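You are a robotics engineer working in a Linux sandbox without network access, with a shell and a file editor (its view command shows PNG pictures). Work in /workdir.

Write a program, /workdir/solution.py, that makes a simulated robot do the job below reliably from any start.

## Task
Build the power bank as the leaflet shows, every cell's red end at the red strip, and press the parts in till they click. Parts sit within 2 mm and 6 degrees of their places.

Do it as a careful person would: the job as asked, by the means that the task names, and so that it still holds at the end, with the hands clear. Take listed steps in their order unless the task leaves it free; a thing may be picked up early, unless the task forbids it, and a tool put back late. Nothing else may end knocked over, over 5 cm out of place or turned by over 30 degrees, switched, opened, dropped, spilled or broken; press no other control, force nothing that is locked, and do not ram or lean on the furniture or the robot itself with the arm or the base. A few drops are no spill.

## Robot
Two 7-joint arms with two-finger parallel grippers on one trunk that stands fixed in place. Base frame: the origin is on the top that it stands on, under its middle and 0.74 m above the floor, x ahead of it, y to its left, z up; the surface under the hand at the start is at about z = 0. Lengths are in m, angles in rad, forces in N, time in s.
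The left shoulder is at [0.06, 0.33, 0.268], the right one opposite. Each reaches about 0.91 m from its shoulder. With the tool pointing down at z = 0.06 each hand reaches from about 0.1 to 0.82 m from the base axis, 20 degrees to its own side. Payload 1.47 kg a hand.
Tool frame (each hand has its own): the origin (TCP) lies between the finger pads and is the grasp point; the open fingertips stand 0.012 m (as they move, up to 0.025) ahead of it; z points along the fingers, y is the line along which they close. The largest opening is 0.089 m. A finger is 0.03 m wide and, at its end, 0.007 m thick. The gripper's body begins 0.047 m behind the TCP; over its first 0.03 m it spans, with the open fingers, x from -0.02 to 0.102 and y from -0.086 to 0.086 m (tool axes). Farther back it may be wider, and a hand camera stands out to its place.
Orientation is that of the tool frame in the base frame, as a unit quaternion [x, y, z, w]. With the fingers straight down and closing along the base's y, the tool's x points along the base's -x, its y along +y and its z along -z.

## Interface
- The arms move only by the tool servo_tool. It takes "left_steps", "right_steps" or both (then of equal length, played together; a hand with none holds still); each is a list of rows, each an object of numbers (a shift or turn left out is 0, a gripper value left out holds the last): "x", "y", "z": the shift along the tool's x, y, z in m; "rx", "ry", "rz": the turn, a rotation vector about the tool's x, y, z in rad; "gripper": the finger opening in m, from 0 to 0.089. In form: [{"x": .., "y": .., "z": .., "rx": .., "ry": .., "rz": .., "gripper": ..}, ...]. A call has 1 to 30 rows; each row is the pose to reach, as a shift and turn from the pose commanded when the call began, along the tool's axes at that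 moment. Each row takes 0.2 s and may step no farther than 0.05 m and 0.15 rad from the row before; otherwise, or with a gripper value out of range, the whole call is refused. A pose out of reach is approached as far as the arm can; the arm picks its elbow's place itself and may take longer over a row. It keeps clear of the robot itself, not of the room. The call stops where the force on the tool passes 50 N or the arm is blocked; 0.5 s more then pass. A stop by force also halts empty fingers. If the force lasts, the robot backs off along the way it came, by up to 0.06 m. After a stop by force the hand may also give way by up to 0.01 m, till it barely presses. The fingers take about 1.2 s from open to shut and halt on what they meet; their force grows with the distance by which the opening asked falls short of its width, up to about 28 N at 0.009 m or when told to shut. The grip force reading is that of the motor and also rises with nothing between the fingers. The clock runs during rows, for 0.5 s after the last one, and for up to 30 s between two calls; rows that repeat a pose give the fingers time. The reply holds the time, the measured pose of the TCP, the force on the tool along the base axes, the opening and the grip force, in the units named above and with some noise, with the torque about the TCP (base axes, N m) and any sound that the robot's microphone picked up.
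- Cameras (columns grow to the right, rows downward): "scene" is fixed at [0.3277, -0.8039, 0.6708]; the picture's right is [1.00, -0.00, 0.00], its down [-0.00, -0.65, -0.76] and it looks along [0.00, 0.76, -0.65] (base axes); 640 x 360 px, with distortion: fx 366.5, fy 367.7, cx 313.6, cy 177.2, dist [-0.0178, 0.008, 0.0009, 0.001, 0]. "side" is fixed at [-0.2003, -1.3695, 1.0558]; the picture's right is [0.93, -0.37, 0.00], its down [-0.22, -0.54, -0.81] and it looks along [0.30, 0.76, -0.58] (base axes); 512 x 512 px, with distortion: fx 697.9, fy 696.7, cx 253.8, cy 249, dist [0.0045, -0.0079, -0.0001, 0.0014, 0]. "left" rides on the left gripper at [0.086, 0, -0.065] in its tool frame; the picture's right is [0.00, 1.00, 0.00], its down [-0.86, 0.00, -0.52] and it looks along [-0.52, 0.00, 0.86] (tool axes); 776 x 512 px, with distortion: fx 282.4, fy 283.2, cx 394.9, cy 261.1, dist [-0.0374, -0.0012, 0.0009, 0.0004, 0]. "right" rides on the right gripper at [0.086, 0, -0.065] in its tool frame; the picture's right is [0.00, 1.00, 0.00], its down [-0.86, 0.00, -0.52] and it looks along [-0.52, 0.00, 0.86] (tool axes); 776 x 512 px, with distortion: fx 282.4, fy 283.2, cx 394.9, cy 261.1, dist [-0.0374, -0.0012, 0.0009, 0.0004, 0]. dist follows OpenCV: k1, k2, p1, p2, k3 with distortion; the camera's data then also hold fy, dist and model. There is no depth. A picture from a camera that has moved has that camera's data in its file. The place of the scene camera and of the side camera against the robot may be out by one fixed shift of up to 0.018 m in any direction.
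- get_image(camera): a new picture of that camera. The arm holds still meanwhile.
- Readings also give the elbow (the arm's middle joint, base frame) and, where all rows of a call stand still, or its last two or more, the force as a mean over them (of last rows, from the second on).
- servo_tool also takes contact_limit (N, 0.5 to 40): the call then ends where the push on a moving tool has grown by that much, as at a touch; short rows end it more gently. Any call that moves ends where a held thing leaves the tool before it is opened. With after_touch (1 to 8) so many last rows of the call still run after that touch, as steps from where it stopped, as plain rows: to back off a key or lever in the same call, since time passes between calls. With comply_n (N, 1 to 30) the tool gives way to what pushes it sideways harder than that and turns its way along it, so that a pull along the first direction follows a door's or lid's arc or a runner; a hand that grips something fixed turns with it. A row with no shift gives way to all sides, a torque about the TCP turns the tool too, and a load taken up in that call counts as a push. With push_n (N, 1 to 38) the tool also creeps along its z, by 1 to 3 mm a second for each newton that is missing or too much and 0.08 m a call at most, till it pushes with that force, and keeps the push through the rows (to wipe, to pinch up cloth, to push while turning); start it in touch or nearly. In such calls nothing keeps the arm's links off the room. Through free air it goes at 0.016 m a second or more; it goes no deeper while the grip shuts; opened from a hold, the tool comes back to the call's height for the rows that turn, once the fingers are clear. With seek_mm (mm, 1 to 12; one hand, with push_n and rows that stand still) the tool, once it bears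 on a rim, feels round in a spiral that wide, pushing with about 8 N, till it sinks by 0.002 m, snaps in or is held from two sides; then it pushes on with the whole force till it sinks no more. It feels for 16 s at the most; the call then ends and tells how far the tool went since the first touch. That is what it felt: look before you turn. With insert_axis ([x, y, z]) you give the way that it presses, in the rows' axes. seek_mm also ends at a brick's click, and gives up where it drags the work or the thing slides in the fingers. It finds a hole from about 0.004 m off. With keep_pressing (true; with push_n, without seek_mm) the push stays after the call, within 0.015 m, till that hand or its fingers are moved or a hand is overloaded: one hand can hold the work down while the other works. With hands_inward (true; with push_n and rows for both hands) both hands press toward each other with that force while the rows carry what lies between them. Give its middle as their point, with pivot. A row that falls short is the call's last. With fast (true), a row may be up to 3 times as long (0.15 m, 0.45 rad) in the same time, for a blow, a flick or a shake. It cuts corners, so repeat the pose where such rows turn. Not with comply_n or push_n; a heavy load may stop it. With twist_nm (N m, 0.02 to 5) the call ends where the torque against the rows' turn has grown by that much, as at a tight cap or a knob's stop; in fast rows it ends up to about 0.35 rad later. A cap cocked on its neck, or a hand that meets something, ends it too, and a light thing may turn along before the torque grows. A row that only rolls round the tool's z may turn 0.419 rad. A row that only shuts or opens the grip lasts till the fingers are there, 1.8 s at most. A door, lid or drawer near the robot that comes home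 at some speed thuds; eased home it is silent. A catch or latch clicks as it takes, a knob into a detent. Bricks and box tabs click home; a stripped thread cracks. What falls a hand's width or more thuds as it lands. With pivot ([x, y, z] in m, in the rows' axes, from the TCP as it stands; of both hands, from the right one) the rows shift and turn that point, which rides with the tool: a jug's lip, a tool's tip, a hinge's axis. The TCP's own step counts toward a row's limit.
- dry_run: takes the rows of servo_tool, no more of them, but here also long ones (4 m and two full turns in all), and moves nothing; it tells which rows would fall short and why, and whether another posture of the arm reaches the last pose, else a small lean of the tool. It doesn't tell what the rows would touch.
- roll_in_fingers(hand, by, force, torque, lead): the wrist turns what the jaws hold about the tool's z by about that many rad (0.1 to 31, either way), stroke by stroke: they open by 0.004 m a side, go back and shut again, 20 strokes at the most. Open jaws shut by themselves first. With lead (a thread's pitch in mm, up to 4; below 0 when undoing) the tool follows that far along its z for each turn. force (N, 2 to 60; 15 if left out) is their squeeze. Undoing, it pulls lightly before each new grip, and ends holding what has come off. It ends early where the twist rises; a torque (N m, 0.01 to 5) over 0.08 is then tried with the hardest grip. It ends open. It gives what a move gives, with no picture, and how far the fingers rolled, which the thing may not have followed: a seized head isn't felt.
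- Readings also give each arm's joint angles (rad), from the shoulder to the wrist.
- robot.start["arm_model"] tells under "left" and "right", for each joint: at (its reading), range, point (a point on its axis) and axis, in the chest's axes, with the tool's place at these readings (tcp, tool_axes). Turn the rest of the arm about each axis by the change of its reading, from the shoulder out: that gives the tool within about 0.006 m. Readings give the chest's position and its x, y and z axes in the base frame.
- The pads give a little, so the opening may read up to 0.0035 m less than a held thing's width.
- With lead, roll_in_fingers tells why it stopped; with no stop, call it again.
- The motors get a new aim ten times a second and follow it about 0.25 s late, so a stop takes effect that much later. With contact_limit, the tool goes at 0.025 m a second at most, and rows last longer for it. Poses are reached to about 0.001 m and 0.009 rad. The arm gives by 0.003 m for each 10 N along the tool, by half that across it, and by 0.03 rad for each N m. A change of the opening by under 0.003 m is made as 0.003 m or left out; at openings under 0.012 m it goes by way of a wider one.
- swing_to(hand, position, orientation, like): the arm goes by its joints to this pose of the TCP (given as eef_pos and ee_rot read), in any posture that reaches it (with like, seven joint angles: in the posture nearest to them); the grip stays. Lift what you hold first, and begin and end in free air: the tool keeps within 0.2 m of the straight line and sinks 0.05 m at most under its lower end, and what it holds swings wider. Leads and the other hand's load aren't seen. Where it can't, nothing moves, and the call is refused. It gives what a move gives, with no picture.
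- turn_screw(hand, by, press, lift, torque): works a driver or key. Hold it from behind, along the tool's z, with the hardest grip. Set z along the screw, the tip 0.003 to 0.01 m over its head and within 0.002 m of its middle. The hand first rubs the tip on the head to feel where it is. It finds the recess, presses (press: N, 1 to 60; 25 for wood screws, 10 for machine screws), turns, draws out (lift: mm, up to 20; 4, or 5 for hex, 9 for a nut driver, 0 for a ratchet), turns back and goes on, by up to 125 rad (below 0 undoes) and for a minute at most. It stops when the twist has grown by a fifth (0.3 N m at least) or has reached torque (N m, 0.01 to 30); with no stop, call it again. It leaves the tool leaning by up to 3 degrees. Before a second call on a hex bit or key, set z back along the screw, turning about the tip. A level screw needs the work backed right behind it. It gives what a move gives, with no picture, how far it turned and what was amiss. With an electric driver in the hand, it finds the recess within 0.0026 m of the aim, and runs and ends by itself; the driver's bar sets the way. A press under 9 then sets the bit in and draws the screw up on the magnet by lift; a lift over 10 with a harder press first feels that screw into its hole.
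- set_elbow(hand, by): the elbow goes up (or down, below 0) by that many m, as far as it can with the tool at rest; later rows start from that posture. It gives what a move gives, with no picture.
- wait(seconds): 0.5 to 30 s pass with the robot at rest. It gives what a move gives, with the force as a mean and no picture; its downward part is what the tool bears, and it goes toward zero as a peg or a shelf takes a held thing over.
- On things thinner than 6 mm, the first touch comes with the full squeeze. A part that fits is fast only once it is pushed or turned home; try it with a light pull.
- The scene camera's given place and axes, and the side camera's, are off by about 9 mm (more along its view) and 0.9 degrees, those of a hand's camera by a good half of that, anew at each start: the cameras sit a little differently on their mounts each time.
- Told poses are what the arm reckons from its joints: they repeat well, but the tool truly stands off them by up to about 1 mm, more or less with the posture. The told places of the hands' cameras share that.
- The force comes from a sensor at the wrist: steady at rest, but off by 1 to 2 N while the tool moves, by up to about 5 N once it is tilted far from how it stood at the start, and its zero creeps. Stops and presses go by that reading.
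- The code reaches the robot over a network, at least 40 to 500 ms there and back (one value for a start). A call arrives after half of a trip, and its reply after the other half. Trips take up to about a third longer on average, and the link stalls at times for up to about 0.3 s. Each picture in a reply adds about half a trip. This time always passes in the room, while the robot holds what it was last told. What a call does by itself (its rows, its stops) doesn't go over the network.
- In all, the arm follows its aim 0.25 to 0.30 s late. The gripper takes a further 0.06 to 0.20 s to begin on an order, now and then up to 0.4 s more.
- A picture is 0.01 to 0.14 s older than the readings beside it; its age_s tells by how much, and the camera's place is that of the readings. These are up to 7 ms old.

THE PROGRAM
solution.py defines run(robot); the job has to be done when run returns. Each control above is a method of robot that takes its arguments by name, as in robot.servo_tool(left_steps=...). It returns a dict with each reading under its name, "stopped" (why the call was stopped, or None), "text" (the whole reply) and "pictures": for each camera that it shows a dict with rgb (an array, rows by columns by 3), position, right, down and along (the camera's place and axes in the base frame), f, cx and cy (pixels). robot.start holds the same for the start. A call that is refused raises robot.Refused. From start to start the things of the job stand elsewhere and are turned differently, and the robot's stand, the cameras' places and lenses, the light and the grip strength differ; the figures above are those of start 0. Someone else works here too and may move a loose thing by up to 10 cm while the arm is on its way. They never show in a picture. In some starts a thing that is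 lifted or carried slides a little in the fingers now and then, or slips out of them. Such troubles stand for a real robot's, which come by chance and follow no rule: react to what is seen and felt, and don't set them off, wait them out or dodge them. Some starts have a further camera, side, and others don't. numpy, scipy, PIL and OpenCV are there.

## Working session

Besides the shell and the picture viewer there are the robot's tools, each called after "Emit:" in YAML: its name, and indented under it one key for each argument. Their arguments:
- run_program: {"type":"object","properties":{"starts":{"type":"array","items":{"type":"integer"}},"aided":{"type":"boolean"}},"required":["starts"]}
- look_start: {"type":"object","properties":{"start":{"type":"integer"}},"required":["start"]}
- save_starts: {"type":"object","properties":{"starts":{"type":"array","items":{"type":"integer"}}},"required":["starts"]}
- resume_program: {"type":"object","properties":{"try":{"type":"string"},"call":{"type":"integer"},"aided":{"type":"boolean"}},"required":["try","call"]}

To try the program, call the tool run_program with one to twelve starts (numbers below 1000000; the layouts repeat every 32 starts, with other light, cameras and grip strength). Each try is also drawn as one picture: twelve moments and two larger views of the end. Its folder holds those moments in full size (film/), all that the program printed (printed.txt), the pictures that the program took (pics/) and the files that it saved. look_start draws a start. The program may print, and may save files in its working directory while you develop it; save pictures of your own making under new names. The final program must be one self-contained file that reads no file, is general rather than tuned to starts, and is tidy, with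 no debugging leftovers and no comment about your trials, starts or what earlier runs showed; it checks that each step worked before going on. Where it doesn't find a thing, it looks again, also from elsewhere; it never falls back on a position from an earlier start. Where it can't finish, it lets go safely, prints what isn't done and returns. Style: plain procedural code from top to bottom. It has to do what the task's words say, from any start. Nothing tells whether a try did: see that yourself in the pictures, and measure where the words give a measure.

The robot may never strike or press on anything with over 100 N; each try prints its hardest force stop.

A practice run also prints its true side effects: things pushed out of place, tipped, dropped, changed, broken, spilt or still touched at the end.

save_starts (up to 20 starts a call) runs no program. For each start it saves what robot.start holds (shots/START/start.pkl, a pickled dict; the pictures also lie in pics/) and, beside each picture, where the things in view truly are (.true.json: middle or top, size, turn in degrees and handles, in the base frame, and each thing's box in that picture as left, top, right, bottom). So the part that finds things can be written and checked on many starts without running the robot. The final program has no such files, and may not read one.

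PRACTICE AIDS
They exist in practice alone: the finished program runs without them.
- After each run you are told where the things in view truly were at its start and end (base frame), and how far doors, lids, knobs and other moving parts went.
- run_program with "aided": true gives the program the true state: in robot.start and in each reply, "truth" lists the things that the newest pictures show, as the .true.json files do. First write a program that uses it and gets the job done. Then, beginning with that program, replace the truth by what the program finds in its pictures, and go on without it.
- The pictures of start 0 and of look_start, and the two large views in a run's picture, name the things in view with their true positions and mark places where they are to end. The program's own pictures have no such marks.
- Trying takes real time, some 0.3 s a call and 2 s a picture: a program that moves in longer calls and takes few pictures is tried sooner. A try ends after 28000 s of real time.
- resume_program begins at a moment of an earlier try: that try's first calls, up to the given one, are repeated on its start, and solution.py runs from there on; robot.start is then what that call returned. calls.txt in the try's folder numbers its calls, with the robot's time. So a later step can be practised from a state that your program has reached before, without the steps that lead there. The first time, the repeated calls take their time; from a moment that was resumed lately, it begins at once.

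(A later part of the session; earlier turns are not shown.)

Emit:
run_program:
  starts: [33,34,35,37,38,40,41,42,43,44,45,47]

```text
start 33: the program ran to its end; ended at 1095 s after 677 calls; force stops 0; side effects: none; picture: runs/037_start33/film.png
truly, at the start (base frame, m): red contact strip middle [0.443, 0.58, 0.013], turned -90.0 degrees; white contact strip middle [0.403, 0.58, 0.013], turned -90.0 degrees; orange port plate middle [0.166, -0.148, 0.014], turned -83.0 degrees; white torch lens middle [0.146, -0.044, 0.014], turned -83.0 degrees; purple key panel middle [0.152, -0.096, 0.014], turned -83.0 degrees; green round cell middle [0.149, 0.671, 0.009], turned 84.0 degrees; green round cell middle [0.273, 0.73, 0.013], turned -169.0 degrees; green round cell middle [0.312, 0.649, 0.015], turned -64.0 degrees; green round cell middle [0.082, 0.495, 0.009], turned 140.0 degrees; green round cell middle [0.285, 0.563, 0.014], turned 90.0 degrees; green round cell middle [0.254, 0.53, 0.014], turned -93.0 degrees; green round cell middle [0.165, 0.511, 0.009], turned -179.0 degrees; green round cell middle [0.219, 0.394, 0.009], turned 93.0 degrees; blue socket board middle [0.132, 0.06, 0.02], turned -83.0 degrees; charge display middle [0.139, 0.005, 0.014], turned -83.0 degrees; yellow cell bar middle [0.208, -0.031, 0.016], turned -83.0 degrees
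truly, at the end (base frame, m): red contact strip middle [0.355, 0.298, 0.024], turned -90.0 degrees; white contact strip middle [0.285, 0.298, 0.024], turned -90.0 degrees; orange port plate middle [0.32, 0.175, 0.025], turned -90.0 degrees; white torch lens middle [0.283, 0.194, 0.025], turned -90.0 degrees; purple key panel middle [0.358, 0.194, 0.025], turned -90.0 degrees; green round cell middle [0.32, 0.287, 0.024], turned -89.0 degrees; green round cell middle [0.32, 0.309, 0.024], turned -90.0 degrees; green round cell middle [0.32, 0.351, 0.024], turned -90.0 degrees; green round cell middle [0.32, 0.244, 0.024], turned -90.0 degrees; green round cell middle [0.32, 0.33, 0.024], turned -90.0 degrees; green round cell middle [0.32, 0.373, 0.024], turned -90.0 degrees; green round cell middle [0.32, 0.266, 0.024], turned -90.0 degrees; green round cell middle [0.32, 0.223, 0.024], turned -92.0 degrees; blue socket board middle [0.32, 0.194, 0.021], turned -90.0 degrees; charge display middle [0.32, 0.196, 0.028], turned -90.0 degrees; yellow cell bar middle [0.32, 0.299, 0.035], turned -90.0 degrees

start 34: the program ran to its end; ended at 1085 s after 702 calls; force stops 0; side effects: none; picture: runs/037_start34/film.png
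truly, at the start (base frame, m): red contact strip middle [0.47, 0.262, 0.013], turned -98.0 degrees; white contact strip middle [0.43, 0.267, 0.013], turned -98.0 degrees; orange port plate middle [0.315, -0.484, 0.014], turned -70.0 degrees; white torch lens middle [0.273, -0.387, 0.014], turned -70.0 degrees; purple key panel middle [0.291, -0.436, 0.014], turned -70.0 degrees; green round cell middle [0.344, 0.398, 0.016], turned 20.0 degrees; green round cell middle [0.2, 0.393, 0.009], turned 42.0 degrees; green round cell middle [0.32, 0.334, 0.014], turned -98.0 degrees; green round cell middle [0.316, 0.3, 0.014], turned -98.0 degrees; green round cell middle [0.311, 0.267, 0.014], turned 82.0 degrees; green round cell middle [0.232, 0.276, 0.009], turned -177.0 degrees; green round cell middle [0.302, 0.199, 0.014], turned 82.0 degrees; green round cell middle [0.169, 0.21, 0.009], turned -85.0 degrees; blue socket board middle [0.237, -0.289, 0.02], turned -70.0 degrees; charge display middle [0.256, -0.34, 0.014], turned -70.0 degrees; yellow cell bar middle [0.33, -0.361, 0.016], turned -70.0 degrees
truly, at the end (base frame, m): red contact strip middle [0.355, -0.002, 0.024], turned -90.0 degrees; white contact strip middle [0.285, -0.002, 0.024], turned -90.0 degrees; orange port plate middle [0.32, -0.125, 0.025], turned -90.0 degrees; white torch lens middle [0.283, -0.105, 0.025], turned -90.0 degrees; purple key panel middle [0.358, -0.105, 0.025], turned -90.0 degrees; green round cell middle [0.32, -0.012, 0.024], turned -90.0 degrees; green round cell middle [0.32, -0.077, 0.024], turned -90.0 degrees; green round cell middle [0.32, 0.073, 0.024], turned -90.0 degrees; green round cell middle [0.32, 0.009, 0.024], turned -90.0 degrees; green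 round cell middle [0.32, 0.03, 0.024], turned -90.0 degrees; green round cell middle [0.32, -0.034, 0.024], turned -90.0 degrees; green round cell middle [0.32, 0.052, 0.024], turned -90.0 degrees; green round cell middle [0.32, -0.055, 0.024], turned -90.0 degrees; blue socket board middle [0.32, -0.106, 0.021], turned -90.0 degrees; charge display middle [0.32, -0.104, 0.028], turned -90.0 degrees; yellow cell bar middle [0.32, -0.001, 0.035], turned -90.0 degrees

start 35: the program ran to its end; ended at 1263 s after 761 calls; force stops 0; side effects: none; picture: runs/037_start35/film.png
truly, at the start (base frame, m): red contact strip middle [0.489, 0.3, 0.013], turned -89.0 degrees; white contact strip middle [0.449, 0.299, 0.013], turned -89.0 degrees; orange port plate middle [0.212, -0.412, 0.014], turned -109.0 degrees; white torch lens middle [0.24, -0.31, 0.014], turned -109.0 degrees; purple key panel middle [0.223, -0.359, 0.014], turned -109.0 degrees; green round cell middle [0.208, 0.441, 0.009], turned 117.0 degrees; green round cell middle [0.33, 0.381, 0.014], turned 91.0 degrees; green round cell middle [0.33, 0.347, 0.014], turned -89.0 degrees; green round cell middle [0.222, 0.307, 0.009], turned -122.0 degrees; green round cell middle [0.133, 0.222, 0.009], turned -172.0 degrees; green round cell middle [0.333, 0.245, 0.014], turned -89.0 degrees; green round cell middle [0.355, 0.191, 0.016], turned -34.0 degrees; green round cell middle [0.116, 0.013, 0.009], turned -19.0 degrees; blue socket board middle [0.274, -0.211, 0.02], turned -109.0 degrees; charge display middle [0.256, -0.263, 0.014], turned -109.0 degrees; yellow cell bar middle [0.301, -0.326, 0.016], turned -109.0 degrees
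truly, at the end (base frame, m): red contact strip middle [0.355, -0.002, 0.024], turned -90.0 degrees; white contact strip middle [0.285, -0.002, 0.024], turned -90.0 degrees; orange port plate middle [0.32, -0.125, 0.025], turned -90.0 degrees; white torch lens middle [0.282, -0.106, 0.025], turned -91.0 degrees; purple key panel middle [0.358, -0.106, 0.025], turned -91.0 degrees; green round cell middle [0.32, -0.034, 0.024], turned -90.0 degrees; green round cell middle [0.32, 0.073, 0.024], turned -90.0 degrees; green round cell middle [0.32, 0.03, 0.024], turned -90.0 degrees; green round cell middle [0.32, -0.055, 0.024], turned 90.0 degrees; green round cell middle [0.32, -0.077, 0.024], turned -90.0 degrees; green round cell middle [0.32, 0.052, 0.024], turned -90.0 degrees; green round cell middle [0.32, 0.009, 0.024], turned -90.0 degrees; green round cell middle [0.32, -0.013, 0.024], turned -90.0 degrees; blue socket board middle [0.32, -0.106, 0.021], turned -90.0 degrees; charge display middle [0.32, -0.104, 0.028], turned -90.0 degrees; yellow cell bar middle [0.32, -0.001, 0.035], turned -90.0 degrees

start 37: the program ran to its end; ended at 1051 s after 662 calls; force stops 0; side effects: none; picture: runs/037_start37/film.png
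truly, at the start (base frame, m): red contact strip middle [0.433, 0.462, 0.013], turned -85.0 degrees; white contact strip middle [0.393, 0.459, 0.013], turned -85.0 degrees; orange port plate middle [0.203, -0.3, 0.014], turned -103.0 degrees; white torch lens middle [0.219, -0.196, 0.014], turned -103.0 degrees; purple key panel middle [0.208, -0.246, 0.014], turned -103.0 degrees; green round cell middle [0.289, 0.57, 0.014], turned 99.0 degrees; green round cell middle [0.268, 0.533, 0.014], turned 95.0 degrees; green round cell middle [0.087, 0.557, 0.009], turned -149.0 degrees; green round cell middle [0.001, 0.429, 0.009], turned -47.0 degrees; green round cell middle [0.296, 0.486, 0.013], turned 100.0 degrees; green round cell middle [0.349, 0.433, 0.013], turned -138.0 degrees; green round cell middle [0.283, 0.364, 0.014], turned 95.0 degrees; green round cell middle [0.154, 0.151, 0.009], turned 89.0 degrees; blue socket board middle [0.242, -0.093, 0.02], turned -103.0 degrees; charge display middle [0.23, -0.147, 0.014], turned -103.0 degrees; yellow cell bar middle [0.282, -0.204, 0.016], turned -103.0 degrees
truly, at the end (base frame, m): red contact strip middle [0.306, 0.148, 0.024], turned -90.0 degrees; white contact strip middle [0.235, 0.148, 0.024], turned -90.0 degrees; orange port plate middle [0.27, 0.025, 0.025], turned -90.0 degrees; white torch lens middle [0.232, 0.044, 0.025], turned -90.0 degrees; purple key panel middle [0.308, 0.044, 0.025], turned -89.0 degrees; green round cell middle [0.27, 0.223, 0.024], turned -90.0 degrees; green round cell middle [0.27, 0.159, 0.024], turned -90.0 degrees; green round cell middle [0.27, 0.137, 0.024], turned -90.0 degrees; green round cell middle [0.27, 0.073, 0.024], turned -90.0 degrees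; green round cell middle [0.27, 0.201, 0.024], turned -90.0 degrees; green round cell middle [0.27, 0.18, 0.024], turned -90.0 degrees; green round cell middle [0.27, 0.116, 0.024], turned -90.0 degrees; green round cell middle [0.27, 0.094, 0.024], turned -90.0 degrees; blue socket board middle [0.27, 0.044, 0.021], turned -90.0 degrees; charge display middle [0.27, 0.046, 0.028], turned -90.0 degrees; yellow cell bar middle [0.27, 0.149, 0.035], turned -90.0 degrees

start 38: the program ran to its end; ended at 1277 s after 743 calls; force stops 0; side effects: none; picture: runs/037_start38/film.png
truly, at the start (base frame, m): red contact strip middle [0.444, 0.372, 0.013], turned -87.0 degrees; white contact strip middle [0.404, 0.37, 0.013], turned -87.0 degrees; orange port plate middle [0.282, -0.336, 0.014], turned -83.0 degrees; white torch lens middle [0.262, -0.233, 0.014], turned -83.0 degrees; purple key panel middle [0.268, -0.284, 0.014], turned -83.0 degrees; green round cell middle [0.128, 0.461, 0.009], turned -13.0 degrees; green round cell middle [0.22, 0.571, 0.009], turned -55.0 degrees; green round cell middle [0.324, 0.481, 0.013], turned 121.0 degrees; green round cell middle [0.285, 0.382, 0.014], turned -87.0 degrees; green round cell middle [0.142, 0.413, 0.009], turned 154.0 degrees; green round cell middle [0.289, 0.314, 0.014], turned -87.0 degrees; green round cell middle [0.201, 0.297, 0.011], turned -94.0 degrees; green round cell middle [0.292, 0.246, 0.014], turned -87.0 degrees; blue socket board middle [0.248, -0.128, 0.02], turned -83.0 degrees; charge display middle [0.255, -0.183, 0.014], turned -83.0 degrees; yellow cell bar middle [0.324, -0.22, 0.016], turned -83.0 degrees
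truly, at the end (base frame, m): red contact strip middle [0.356, 0.098, 0.024], turned -90.0 degrees; white contact strip middle [0.285, 0.098, 0.024], turned -90.0 degrees; orange port plate middle [0.32, -0.025, 0.025], turned -90.0 degrees; white torch lens middle [0.282, -0.006, 0.025], turned -90.0 degrees; purple key panel middle [0.358, -0.006, 0.025], turned -91.0 degrees; green round cell middle [0.32, 0.045, 0.024], turned -91.0 degrees; green round cell middle [0.32, 0.173, 0.024], turned -90.0 degrees; green round cell middle [0.32, 0.13, 0.024], turned -90.0 degrees; green round cell middle [0.32, 0.109, 0.024], turned -90.0 degrees; green round cell middle [0.32, 0.023, 0.024], turned -90.0 degrees; green round cell middle [0.32, 0.088, 0.024], turned -90.0 degrees; green round cell middle [0.32, 0.066, 0.024], turned -90.0 degrees; green round cell middle [0.32, 0.152, 0.024], turned -90.0 degrees; blue socket board middle [0.32, -0.006, 0.021], turned -91.0 degrees; charge display middle [0.32, -0.004, 0.028], turned -91.0 degrees; yellow cell bar middle [0.32, 0.099, 0.035], turned -90.0 degrees

start 40: the program ran to its end; ended at 1297 s after 773 calls; force stops 0; side effects: none; picture: runs/037_start40/film.png
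truly, at the start (base frame, m): red contact strip middle [0.429, 0.077, 0.013], turned -87.0 degrees; white contact strip middle [0.389, 0.075, 0.013], turned -87.0 degrees; orange port plate middle [0.217, -0.68, 0.014], turned -78.0 degrees; white torch lens middle [0.188, -0.579, 0.014], turned -78.0 degrees; purple key panel middle [0.199, -0.629, 0.014], turned -78.0 degrees; green round cell middle [0.283, 0.17, 0.013], turned -90.0 degrees; green round cell middle [0.375, 0.262, 0.009], turned 4.0 degrees; green round cell middle [0.268, 0.119, 0.014], turned -87.0 degrees; green round cell middle [0.27, 0.085, 0.014], turned -87.0 degrees; green round cell middle [0.272, 0.051, 0.014], turned 93.0 degrees; green round cell middle [0.274, 0.017, 0.014], turned -87.0 degrees; green round cell middle [0.276, -0.017, 0.014], turned 93.0 degrees; green round cell middle [0.278, -0.051, 0.014], turned -87.0 degrees; blue socket board middle [0.166, -0.476, 0.02], turned -78.0 degrees; charge display middle [0.177, -0.53, 0.014], turned -78.0 degrees; yellow cell bar middle [0.249, -0.56, 0.016], turned -78.0 degrees
truly, at the end (base frame, m): red contact strip middle [0.355, -0.202, 0.024], turned -90.0 degrees; white contact strip middle [0.285, -0.202, 0.024], turned -90.0 degrees; orange port plate middle [0.321, -0.326, 0.025], turned -90.0 degrees; white torch lens middle [0.283, -0.306, 0.025], turned -90.0 degrees; purple key panel middle [0.358, -0.307, 0.025], turned -90.0 degrees; green round cell middle [0.32, -0.256, 0.024], turned -90.0 degrees; green round cell middle [0.32, -0.277, 0.024], turned -90.0 degrees; green round cell middle [0.32, -0.234, 0.024], turned -90.0 degrees; green round cell middle [0.32, -0.213, 0.024], turned -90.0 degrees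; green round cell middle [0.32, -0.191, 0.024], turned -90.0 degrees; green round cell middle [0.32, -0.17, 0.024], turned -90.0 degrees; green round cell middle [0.32, -0.149, 0.024], turned -90.0 degrees; green round cell middle [0.32, -0.127, 0.024], turned -90.0 degrees; blue socket board middle [0.32, -0.306, 0.021], turned -90.0 degrees; charge display middle [0.32, -0.304, 0.028], turned -90.0 degrees; yellow cell bar middle [0.32, -0.201, 0.035], turned -90.0 degrees
Not done: the cover and the steps after it.

start 41: the program ran to its end; ended at 1128 s after 671 calls; force stops 0; side effects: none; picture: runs/037_start41/film.png
truly, at the start (base frame, m): red contact strip middle [0.311, 0.076, 0.013], turned -89.0 degrees; white contact strip middle [0.271, 0.075, 0.013], turned -89.0 degrees; orange port plate middle [0.251, -0.634, 0.014], turned -101.0 degrees; white torch lens middle [0.264, -0.529, 0.014], turned -101.0 degrees; purple key panel middle [0.254, -0.58, 0.014], turned -101.0 degrees; green round cell middle [0.206, 0.24, 0.011], turned -165.0 degrees; green round cell middle [0.114, 0.185, 0.014], turned -119.0 degrees; green round cell middle [0.152, 0.123, 0.014], turned -89.0 degrees; green round cell middle [0.153, 0.089, 0.014], turned -89.0 degrees; green round cell middle [0.154, 0.055, 0.014], turned 91.0 degrees; green round cell middle [0.181, 0.003, 0.014], turned -97.0 degrees; green round cell middle [0.101, -0.056, 0.013], turned 132.0 degrees; green round cell middle [0.211, -0.104, 0.009], turned 113.0 degrees; blue socket board middle [0.285, -0.426, 0.02], turned -101.0 degrees; charge display middle [0.274, -0.48, 0.014], turned -101.0 degrees; yellow cell bar middle [0.327, -0.536, 0.016], turned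 -101.0 degrees
truly, at the end (base frame, m): red contact strip middle [0.356, -0.202, 0.024], turned -90.0 degrees; white contact strip middle [0.285, -0.202, 0.024], turned -90.0 degrees; orange port plate middle [0.321, -0.325, 0.025], turned -90.0 degrees; white torch lens middle [0.282, -0.306, 0.025], turned -89.0 degrees; purple key panel middle [0.358, -0.306, 0.025], turned -90.0 degrees; green round cell middle [0.32, -0.255, 0.024], turned -90.0 degrees; green round cell middle [0.32, -0.277, 0.024], turned -90.0 degrees; green round cell middle [0.32, -0.234, 0.024], turned -90.0 degrees; green round cell middle [0.32, -0.212, 0.024], turned -90.0 degrees; green round cell middle [0.32, -0.191, 0.024], turned -90.0 degrees; green round cell middle [0.32, -0.148, 0.024], turned -90.0 degrees; green round cell middle [0.32, -0.17, 0.024], turned -90.0 degrees; green round cell middle [0.32, -0.127, 0.024], turned 90.0 degrees; blue socket board middle [0.32, -0.306, 0.021], turned -90.0 degrees; charge display middle [0.32, -0.304, 0.028], turned -90.0 degrees; yellow cell bar middle [0.32, -0.201, 0.035], turned -90.0 degrees

start 42: the program ran to its end; ended at 906 s after 612 calls; force stops 0; side effects: none; picture: runs/037_start42/film.png
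truly, at the start (base frame, m): red contact strip middle [0.443, 0.58, 0.013], turned -90.0 degrees; white contact strip middle [0.403, 0.58, 0.013], turned -90.0 degrees; orange port plate middle [0.184, -0.158, 0.014], turned -78.0 degrees; green round cell middle [0.28, 0.763, 0.009], turned -117.0 degrees; green round cell middle [0.28, 0.802, 0.009], turned -76.0 degrees; green round cell middle [0.285, 0.631, 0.014], turned -90.0 degrees; green round cell middle [0.178, 0.665, 0.009], turned -36.0 degrees; green round cell middle [0.05, 0.475, 0.009], turned -100.0 degrees; green round cell middle [0.285, 0.529, 0.014], turned -90.0 degrees; green round cell middle [0.285, 0.495, 0.014], turned 90.0 degrees; green round cell middle [0.285, 0.461, 0.014], turned -90.0 degrees; blue socket board middle [0.134, 0.046, 0.02], turned -78.0 degrees; charge display middle [0.146, -0.008, 0.014], turned -78.0 degrees; yellow cell bar middle [0.216, -0.039, 0.016], turned -78.0 degrees; orange power bank lid middle [0.308, -0.02, 0.025], turned -78.0 degrees; power bank leaflet middle [0.646, 0.259, 0.133], turned -89.0 degrees
truly, at the end (base frame, m): red contact strip middle [0.355, 0.298, 0.024], turned -90.0 degrees; white contact strip middle [0.284, 0.298, 0.024], turned -90.0 degrees; orange port plate middle [0.32, 0.175, 0.025], turned -90.0 degrees; green round cell middle [0.32, 0.244, 0.024], turned -90.0 degrees; green round cell middle [0.32, 0.266, 0.024], turned -90.0 degrees; green round cell middle [0.32, 0.287, 0.024], turned -90.0 degrees; green round cell middle [0.32, 0.309, 0.024], turned -90.0 degrees; green round cell middle [0.32, 0.223, 0.024], turned -90.0 degrees; green round cell middle [0.32, 0.33, 0.024], turned -90.0 degrees;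 green round cell middle [0.32, 0.351, 0.024], turned -90.0 degrees; green round cell middle [0.32, 0.373, 0.024], turned -90.0 degrees; blue socket board middle [0.32, 0.194, 0.021], turned -90.0 degrees; charge display middle [0.32, 0.196, 0.028], turned -91.0 degrees; yellow cell bar middle [0.32, 0.299, 0.035], turned -90.0 degrees; orange power bank lid middle [0.32, 0.28, 0.042], turned -90.0 degrees; blue cell mat middle [0.345, 0.58, 0.005], turned -90.0 degrees

start 43: the program ran to its end; ended at 1666 s after 710 calls; force stops 0; side effects: none; picture: runs/037_start43/film.png
truly, at the start (base frame, m): red contact strip middle [0.416, 0.049, 0.013], turned -84.0 degrees; white contact strip middle [0.377, 0.045, 0.013], turned -84.0 degrees; orange port plate middle [0.112, -0.648, 0.014], turned -109.0 degrees; white torch lens middle [0.139, -0.546, 0.014], turned -109.0 degrees; purple key panel middle [0.122, -0.595, 0.014], turned -109.0 degrees; green round cell middle [0.247, 0.151, 0.014], turned -84.0 degrees; green round cell middle [0.164, 0.054, 0.011], turned -89.0 degrees; green round cell middle [0.169, 0.111, 0.012], turned -88.0 degrees; green round cell middle [0.257, 0.05, 0.014], turned -84.0 degrees; green round cell middle [0.305, -0.001, 0.014], turned 125.0 degrees; green round cell middle [0.172, 0.022, 0.011], turned -49.0 degrees; green round cell middle [0.128, -0.037, 0.009], turned 169.0 degrees; green round cell middle [0.065, -0.206, 0.009], turned 175.0 degrees; blue socket board middle [0.173, -0.447, 0.02], turned -109.0 degrees; charge display middle [0.155, -0.499, 0.014], turned -109.0 degrees; yellow cell bar middle [0.2, -0.562, 0.016], turned -109.0 degrees
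truly, at the end (base frame, m): red contact strip middle [0.305, -0.251, 0.024], turned -90.0 degrees; white contact strip middle [0.235, -0.252, 0.024], turned -90.0 degrees; orange port plate middle [0.112, -0.648, 0.014], turned -109.0 degrees; white torch lens middle [0.139, -0.546, 0.014], turned -109.0 degrees; purple key panel middle [0.122, -0.595, 0.014], turned -109.0 degrees; green round cell middle [0.247, 0.151, 0.014], turned -84.0 degrees; green round cell middle [0.164, 0.054, 0.011], turned -89.0 degrees; green round cell middle [0.169, 0.111, 0.012], turned -88.0 degrees; green round cell middle [0.257, 0.05, 0.014], turned -84.0 degrees; green round cell middle [0.305, -0.001, 0.014], turned 125.0 degrees; green round cell middle [0.172, 0.022, 0.011], turned -49.0 degrees; green round cell middle [0.128, -0.037, 0.009], turned 169.0 degrees; green round cell middle [0.065, -0.206, 0.009], turned 175.0 degrees; blue socket board middle [0.27, -0.356, 0.022], turned -90.0 degrees; charge display middle [0.155, -0.499, 0.014], turned -109.0 degrees; yellow cell bar middle [0.2, -0.562, 0.016], turned -109.0 degrees
Not done: the board and the steps after it.

start 44: the program ran to its end; ended at 1221 s after 748 calls; force stops 0; side effects: none; picture: runs/037_start44/film.png
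truly, at the start (base frame, m): red contact strip middle [0.456, 0.264, 0.013], turned -96.0 degrees; white contact strip middle [0.416, 0.268, 0.013], turned -96.0 degrees; orange port plate middle [0.274, -0.467, 0.014], turned -90.0 degrees; white torch lens middle [0.267, -0.362, 0.014], turned -90.0 degrees; purple key panel middle [0.267, -0.414, 0.014], turned -90.0 degrees; green round cell middle [0.405, 0.477, 0.009], turned 30.0 degrees; green round cell middle [0.167, 0.424, 0.009], turned 143.0 degrees; green round cell middle [0.303, 0.33, 0.014], turned -96.0 degrees; green round cell middle [0.3, 0.296, 0.014], turned -96.0 degrees; green round cell middle [0.373, 0.219, 0.013], turned 173.0 degrees; green round cell middle [0.249, 0.258, 0.013], turned -112.0 degrees; green round cell middle [0.231, 0.118, 0.011], turned -164.0 degrees; green round cell middle [0.198, 0.19, 0.011], turned -82.0 degrees; blue socket board middle [0.267, -0.257, 0.02], turned -90.0 degrees; charge display middle [0.267, -0.312, 0.014], turned -90.0 degrees; yellow cell bar middle [0.33, -0.357, 0.016], turned -90.0 degrees
truly, at the end (base frame, m): red contact strip middle [0.355, -0.002, 0.024], turned -90.0 degrees; white contact strip middle [0.285, -0.002, 0.024], turned -90.0 degrees; orange port plate middle [0.32, -0.125, 0.025], turned -90.0 degrees; white torch lens middle [0.282, -0.106, 0.025], turned -90.0 degrees; purple key panel middle [0.358, -0.106, 0.025], turned -90.0 degrees; green round cell middle [0.32, -0.013, 0.024], turned -90.0 degrees; green round cell middle [0.32, -0.077, 0.024], turned 90.0 degrees; green round cell middle [0.32, 0.009, 0.024], turned -90.0 degrees; green round cell middle [0.32, 0.03, 0.024], turned -90.0 degrees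; green round cell middle [0.32, 0.052, 0.024], turned -90.0 degrees; green round cell middle [0.32, -0.034, 0.024], turned -90.0 degrees; green round cell middle [0.32, 0.073, 0.024], turned -90.0 degrees; green round cell middle [0.32, -0.055, 0.024], turned -90.0 degrees; blue socket board middle [0.32, -0.106, 0.021], turned -90.0 degrees; charge display middle [0.32, -0.104, 0.028], turned -90.0 degrees; yellow cell bar middle [0.32, -0.001, 0.035], turned -90.0 degrees

start 45: the program ran to its end; ended at 1031 s after 664 calls; force stops 0; side effects: none; picture: runs/037_start45/film.png
truly, at the start (base frame, m): red contact strip middle [0.443, 0.38, 0.013], turned -90.0 degrees; white contact strip middle [0.403, 0.38, 0.013], turned -90.0 degrees; orange port plate middle [0.273, -0.389, 0.014], turned -76.0 degrees; white torch lens middle [0.24, -0.289, 0.014], turned -76.0 degrees; purple key panel middle [0.253, -0.339, 0.014], turned -76.0 degrees; green round cell middle [0.349, 0.584, 0.009], turned -38.0 degrees; green round cell middle [0.156, 0.54, 0.009], turned 111.0 degrees; green round cell middle [0.353, 0.473, 0.013], turned 28.0 degrees; green round cell middle [0.24, 0.483, 0.014], turned 69.0 degrees; green round cell middle [0.229, 0.404, 0.013], turned -5.0 degrees; green round cell middle [0.36, 0.345, 0.013], turned -42.0 degrees; green round cell middle [0.285, 0.353, 0.016], turned 161.0 degrees; green round cell middle [0.062, 0.213, 0.009], turned 95.0 degrees; blue socket board middle [0.214, -0.187, 0.02], turned -76.0 degrees; charge display middle [0.228, -0.24, 0.014], turned -76.0 degrees; yellow cell bar middle [0.3, -0.268, 0.016], turned -76.0 degrees
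truly, at the end (base frame, m): red contact strip middle [0.355, 0.098, 0.024], turned -90.0 degrees; white contact strip middle [0.285, 0.098, 0.024], turned -90.0 degrees; orange port plate middle [0.32, -0.026, 0.025], turned -90.0 degrees; white torch lens middle [0.283, -0.006, 0.025], turned -90.0 degrees; purple key panel middle [0.358, -0.007, 0.025], turned -90.0 degrees; green round cell middle [0.32, 0.173, 0.024], turned -91.0 degrees; green round cell middle [0.32, 0.108, 0.024], turned -90.0 degrees; green round cell middle [0.32, 0.087, 0.024], turned -90.0 degrees; green round cell middle [0.32, 0.044, 0.024], turned -90.0 degrees; green round cell middle [0.32, 0.151, 0.024], turned -90.0 degrees; blue socket board middle [0.32, -0.006, 0.021], turned -90.0 degrees; charge display middle [0.32, -0.004, 0.028], turned -90.0 degrees; yellow cell bar middle [0.32, 0.099, 0.035], turned -90.0 degrees; orange power bank lid middle [0.32, 0.08, 0.042], turned -90.0 degrees; blue cell mat middle [0.345, 0.38, 0.005], turned -90.0 degrees

start 47: the program ran to its end; ended at 676 s after 369 calls; force stops 0; side effects: none; picture: runs/037_start47/film.png
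truly, at the start (base frame, m): red contact strip middle [0.461, 0.329, 0.013], turned -90.0 degrees; white contact strip middle [0.421, 0.329, 0.013], turned -90.0 degrees; orange port plate middle [0.195, -0.418, 0.014], turned -90.0 degrees; white torch lens middle [0.188, -0.313, 0.014], turned -90.0 degrees; purple key panel middle [0.188, -0.365, 0.014], turned -90.0 degrees; green round cell middle [0.188, 0.52, 0.009], turned 159.0 degrees; green round cell middle [0.278, 0.432, 0.013], turned -96.0 degrees; green round cell middle [0.348, 0.419, 0.013], turned 157.0 degrees; green round cell middle [0.303, 0.346, 0.014], turned -90.0 degrees; green round cell middle [0.21, 0.355, 0.011], turned 97.0 degrees; green round cell middle [0.27, 0.224, 0.013], turned -82.0 degrees; green round cell middle [0.166, 0.215, 0.009], turned 137.0 degrees; green round cell middle [0.392, 0.206, 0.013], turned -3.0 degrees; blue socket board middle [0.187, -0.208, 0.02], turned -90.0 degrees; charge display middle [0.187, -0.263, 0.014], turned -90.0 degrees; yellow cell bar middle [0.251, -0.307, 0.016], turned -90.0 degrees
truly, at the end (base frame, m): red contact strip middle [0.354, 0.046, 0.027], turned -91.0 degrees; white contact strip middle [0.283, 0.047, 0.027], turned -91.0 degrees; orange port plate middle [0.195, -0.418, 0.014], turned -90.0 degrees; white torch lens middle [0.188, -0.313, 0.014], turned -90.0 degrees; purple key panel middle [0.188, -0.365, 0.014], turned -90.0 degrees; green round cell middle [0.188, 0.52, 0.009], turned 159.0 degrees; green round cell middle [0.278, 0.432, 0.013], turned -96.0 degrees; green round cell middle [0.348, 0.419, 0.013], turned 157.0 degrees; green round cell middle [0.303, 0.346, 0.014], turned -90.0 degrees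; green round cell middle [0.21, 0.355, 0.011], turned 97.0 degrees; green round cell middle [0.27, 0.224, 0.013], turned -82.0 degrees; green round cell middle [0.166, 0.215, 0.009], turned 137.0 degrees; green round cell middle [0.392, 0.206, 0.013], turned -3.0 degrees; blue socket board middle [0.317, -0.058, 0.027], turned -91.0 degrees; charge display middle [0.187, -0.263, 0.014], turned -90.0 degrees; yellow cell bar middle [0.251, -0.307, 0.016], turned -90.0 degrees
Not done: the display and the steps after it.
```

```bash
cd /workdir; grep -n -A200 "plan board" runs/037_start47/notes.txt | cut -c1-200 | head -70
```

```text
33:plan board call 158 t248 right cost 22.3 w39 p1  [ 186.5 -206.9   22.5] r176 tw-2.3 lean -0.10 0.09
34-  case 3 [ 0.2  0.3  0.1 -0. ] view 37
35:plan board call 165 t269 right cost 21.3 w39 p1  [ 186.5 -206.9   22.5] r176 tw-2.3 lean -0.10 0.09
36-  close 0.035 [ 186.1 -208.5   22.8] -90 s1.00 ;
37:plan board call 172 t275 right cost 21.1 w39 p1  [ 186.1 -208.5   22.8] r175 tw-2.3 lean -0.10 0.10
38-  short [ 0.3 -0.  -0. ] False
39-  held [-0.  -0.8  0.   0.   0.1  0.1] s1.00 op 39.2 
40-  case 0 [ 0.  0.  0. -0.] view 40
41-  in above 1.2 [0.3 0.3 1.7 0. ] [0.3 0.7 0.1] call 183
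42-  push 16 1 43.7
43-plan display call 186 t298 left cost 30.8 w18 p1 FETCH z-1.0 [231.5 339.1  10. ] r173 tw1.7 lean 0.00 0.00
44-!! 188 right right hand out of reach, approached as far as the arm can: row 11 (row 11: joint 3, 5 at its end (1 is at the shoulder); short by 0.018 m and 0.052 ra None
45-  close 0.035 [233.9 344.6  16.7] -178 s0.16 ;
46-  close 0.13 [230.8 376.8  10.8] 10 s0.30 ;
47-  located display s0.55 [229.3 336.8   6.3] yaw 180 tilt 0 None view 43
48-plan display None
49-plan display call 239 t401 left cost 30.8 w18 p-1 FETCH z-1.0 [228.5 376.6  10. ] r179 tw1.2 lean 0.00 0.00
50-  close 0.035 [228.2 338.2  10.4] -179 s0.26 ;
51-  close 0.13 [228.2 338.2  10.4] -179 s0.26 ;
52-  located display s0.54 [225.9 373.   18.4] yaw 125 tilt 91 None view 57
53-plan display None
54-plan display call 289 t506 right cost 30.4 w18 p0 FETCH z-1.0 [173.  192.1  10. ] r529 tw-2.1 lean 0.00 0.00
55-  close 0.035 [145.5 213.1  17.4] 46 s0.18 ;
56-  close 0.13 [229.6 214.4  19.1] 96 s0.24 ;
57-  located display s0.70 [318.7 131.8  25.4] yaw 100 tilt 84 None view 71
58-  located display s0.61 [313.1 109.   40.3] yaw 94 tilt 4 None view 75
59-plan display None
60-plan display call 349 t621 left cost 30.2 w18 p0 FETCH z-1.0 [174.5 538.6  10. ] r237 tw-1.5 lean 0.00 0.00
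61-  close 0.035 [165.5 514.2  19.1] 69 s0.15 ;
62-  close 0.13 [165.5 514.2  19.1] 69 s0.15 ;
63-  located display s0.57 [195.3 541.    1.9] yaw -22 tilt 0 None view 89
64-plan display None
```

```bash
cd /workdir; grep -n -A200 "plan board" runs/037_start43/notes.txt | cut -c1-200 | head -60; echo; grep -n -A200 "plan cover" runs/037_start40/notes.txt | cut -c1-200 | head -40
```

```text
68:plan board call 345 t763 right cost 22.0 w39 p-1  [ 174.5 -448.2   22.5] r165 tw2.0 lean 0.13 0.06
69-  case 12 [-0.1 -0.2 -0.1  0. ] view 74
70:plan board call 348 t768 right cost 21.9 w39 p-1  [ 174.5 -448.2   22.5] r165 tw2.0 lean 0.13 0.06
71-  close 0.035 [ 172.4 -447.2   21.9] -109 s0.94 ;
72:plan board call 355 t776 right cost 22.0 w39 p-1  [ 172.4 -447.2   21.9] r162 tw2.1 lean 0.24 0.14
73-  short [0.4 0.  0.7] False
74-  held [ 1.4 -0.2 -0.  -0.   0.4 -0.1] s0.50 op 39.7 
75-  case 14 [ 0.1 -0.1 -0.   0. ] view 77
76-  in above 10.3 [ 0.2  0.3 10.8 -0. ] [ 2.2 -1.3 -0.8] call 366
77-  in above 9.5 [ 0.3  0.8 10.  -0. ] [ 2.3 -3.8 -0.1] call 367
78-  in above 8.0 [-1.2 -1.   8.5  0. ] [ 1.5 -0.7  0. ] call 369
79-  in above 5.7 [-0.8  0.3  6.2  0. ] [ 2.8 -2.1  3.2] call 370
80-  in above 3.4 [-1.6  0.2  3.9 -0. ] [ 2.8 -1.4  0.2] call 371
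81-  in above 2.8 [-1.1  0.8  3.3 -0.2] [ 3.1 -2.8  3. ] call 372
82-  in above 1.8 [-2.1  0.1  2.3 -0.1] [ 2.9 -1.3  1. ] call 373
83-  push 16 0 44.6
84-  push 24 0 43.9
85-  press board True proud 19.0
86-  after 
87-  look round LOST [ 269.5 -356.5   23.5]
88-  located board s0.66 [ 270.3 -358.8   25.3] yaw -92 tilt 5 None view 79
89:plan board call 400 t869 right cost 20.1 w39 p1 FETCH z-0.9 [ 270.2 -359.4   32.9] r212 tw1.6 lean -0.32 -0.02
90:plan board call 407 t900 right cost 19.4 w39 p1 FETCH z-0.9 [ 270.2 -359.4   32.9] r212 tw1.6 lean -0.32 -0.02
91-  short [-0.3  0.3 10.9] True
92-  MISSED op 50.8
93-  look round LOST [ 270.2 -359.4   32.9]
94-  located board s0.62 [ 270.4 -359.4   25.9] yaw -92 tilt 4 None view 84
95:plan board call 428 t942 right cost 29.2 w39 p1 FETCH z-0.9 [ 270.3 -360.    33.5] r212 tw1.6 lean -0.32 -0.02
96:plan board call 435 t972 right cost 28.5 w39 p1 FETCH z-0.9 [ 270.3 -360.    33.5] r212 tw1.6 lean -0.32 -0.02
97-  short [-0.1  0.2 10.4] True
98-  MISSED op 50.8
99-  look round LOST [ 270.3 -360.    33.5]
100-  located board s0.63 [ 269.9 -359.9   26.4] yaw -90 tilt 10 None view 89
101:plan board call 456 t1013 right cost 27.3 w28 p1 FETCH z-1.0 [ 269.8 -361.2   34. ] r224 tw-3.0 lean 0.17 0.02
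102:plan board call 462 t1039 right cost 26.6 w28 p1 FETCH z-1.0 [ 269.8 -361.2   34. ] r224 tw-3.0 lean 0.17 0.02
103-  short [ 0.3 -0.8  6.5] True
104-  MISSED op 40.0
105-  look round LOST [ 269.8 -361.2   34. ]
106-  located board s0.62 [ 270.  -360.3   26.7] yaw -90 tilt 9 None view 94
107:plan board call 483 t1077 right cost 28.7 w28 p1 FETCH z-1.0 [ 270.2 -361.4   34.3] r200 tw-3.0 lean 0.14 0.06
108:plan board call 489 t1105 right cost 28.0 w28 p1 FETCH z-1.0 [ 270.2 -361.4   34.3] r200 tw-3.0 lean 0.14 0.06
109-  short [ 0.3 -0.8  6.6] True
110-  MISSED op 39.7
111-  look round LOST [ 270.2 -361.4   34.3]
112-  located board s0.62 [ 270.3 -360.1   26.3] yaw -90 tilt 8 None view 99
113:plan board call 510 t1144 right cost 32.0 w28 p1 FETCH z-1.0 [ 270.5 -361.2   33.9] r213 tw-3.0 lean 0.13 0.05
114:plan board call 516 t1169 right cost 31.3 w28 p1 FETCH z-1.0 [ 270.5 -361.2   33.9] r213 tw-3.0 lean 0.13 0.05
115-  short [ 0.3 -0.8  7.8] True
116-  MISSED op 40.0
117-  look round LOST [ 270.5 -361.2   33.9]
118-  located board s0.62 [ 269.7 -359.8   26.4] yaw -90 tilt 11 None view 104
119:plan board call 537 t1207 right cost 26.8 w50 p1 FETCH z-1.0 [ 269.8 -361.3   33.9] r211 tw1.7 lean 0.19 0.03
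120:plan board call 544 t1238 right cost 26.1 w50 p1 FETCH z-1.0 [ 269.8 -361.3   33.9] r211 tw1.7 lean 0.19 0.03
121-  short [-0.1 -0.2  3.9] True
122-  MISSED op 62.1
123-  look round LOST [ 269.8 -361.3   33.9]
124-  located board s0.62 [ 270.9 -360.1   26.5] yaw -89 tilt 9 None view 109
125:plan board call 565 t1278 right cost 30.4 w50 p1 FETCH z-1.0 [ 271.  -361.4   34.1] r211 tw1.7 lean 0.16 0.03
126:plan board call 572 t1308 right cost 29.8 w50 p1 FETCH z-1.0 [ 271.  -361.4   34.1] r211 tw1.7 lean 0.16 0.03
127-  short [-0.2 -0.3  1.7] True

208:plan cover call 651 t1019 right cost 20.7 w16 p0  [ 413.  -522.9   20. ] r402 tw-0.9 lean 0.00 0.00
209-  case 4 [ 0.2 -1.1  0.2  0. ] view 107
210:plan cover call 654 t1027 right cost 20.6 w16 p0  [ 413.  -522.9   20. ] r402 tw2.3 lean 0.00 0.00
211-  case 3 [-0.3  0.8  0.1 -0. ] view 108
212:plan cover call 657 t1034 right cost 20.6 w16 p0  [ 413.  -522.9   20. ] r402 tw-0.9 lean 0.00 0.00
213-  case 4 [ 0.3 -1.1  0.2 -0. ] view 109
214:plan cover call 660 t1041 right cost 20.6 w16 p0  [ 413.  -522.9   20. ] r402 tw2.3 lean 0.00 0.00
215-  case 3 [-0.2  0.9  0.2  0. ] view 110
216:plan cover call 663 t1048 right cost 20.6 w16 p0  [ 413.  -522.9   20. ] r402 tw-0.9 lean 0.00 0.00
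217-  case 4 [ 0.  -0.6  0.1 -0. ] view 111
218:plan cover call 666 t1054 right cost 20.6 w16 p0  [ 413.  -522.9   20. ] r402 tw2.3 lean 0.00 0.00
219-  case 3 [0.2 0.7 0.1 0. ] view 112
220:plan cover call 669 t1061 right cost 20.6 w16 p0  [ 413.  -522.9   20. ] r402 tw-0.9 lean 0.00 0.00
221-  case 4 [-0.1 -0.8  0.2 -0. ] view 113
222:plan cover call 672 t1068 right cost 20.6 w16 p0  [ 413.  -522.9   20. ] r402 tw2.3 lean 0.00 0.00
223-  case 3 [-0.3  0.8  0.1 -0. ] view 114
224:plan cover call 675 t1075 right cost 20.6 w16 p0  [ 413.  -522.9   20. ] r402 tw-0.9 lean 0.00 0.00
225-  case 4 [ 0.3 -1.   0.2  0. ] view 115
226:plan cover call 678 t1081 right cost 20.6 w16 p0  [ 413.  -522.9   20. ] r402 tw2.3 lean 0.00 0.00
227-  case 3 [-0.3  0.9  0.1 -0. ] view 116
228:plan cover call 681 t1088 right cost 20.6 w16 p0  [ 413.  -522.9   20. ] r402 tw-0.9 lean 0.00 0.00
229-  case 4 [ 0.1 -0.8  0.1 -0. ] view 117
230:plan cover call 684 t1095 right cost 20.6 w16 p0  [ 413.  -522.9   20. ] r402 tw2.3 lean 0.00 0.00
231-  case 3 [0.  1.  0.1 0. ] view 118
232:plan cover call 687 t1102 right cost 20.6 w16 p0  [ 413.  -522.9   20. ] r402 tw-0.9 lean 0.00 0.00
233-  case 4 [-0.  -0.8  0.1 -0. ] view 119
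234:plan cover call 690 t1108 right cost 20.6 w16 p0  [ 413.  -522.9   20. ] r402 tw2.3 lean 0.00 0.00
235-  case 3 [0.  0.7 0.1 0. ] view 120
236:plan cover call 693 t1115 right cost 20.6 w16 p0  [ 413.  -522.9   20. ] r402 tw-0.9 lean 0.00 0.00
237-  case 4 [ 0.  -0.8  0.3  0. ] view 121
238:plan cover call 696 t1122 right cost 20.6 w16 p0  [ 413.  -522.9   20. ] r402 tw2.3 lean 0.00 0.00
239-  case 3 [-0.   0.9  0.2  0. ] view 122
240:plan cover call 699 t1129 right cost 20.6 w16 p0  [ 413.  -522.9   20. ] r402 tw-0.9 lean 0.00 0.00
241-  case 4 [ 0.3 -0.8  0.2 -0. ] view 123
242:plan cover call 702 t1135 right cost 20.6 w16 p0  [ 413.  -522.9   20. ] r402 tw2.3 lean 0.00 0.00
243-  case 3 [-0.2  0.9  0.1  0. ] view 124
244:plan cover call 705 t1142 right cost 20.6 w16 p0  [ 413.  -522.9   20. ] r402 tw-0.9 lean 0.00 0.00
245-  case 4 [ 0.1 -0.9  0.2 -0. ] view 125
246:plan cover call 708 t1149 right cost 20.6 w16 p0  [ 413.  -522.9   20. ] r402 tw2.3 lean 0.00 0.00
247-  case 3 [-0.1  1.1  0.   0. ] view 126
```

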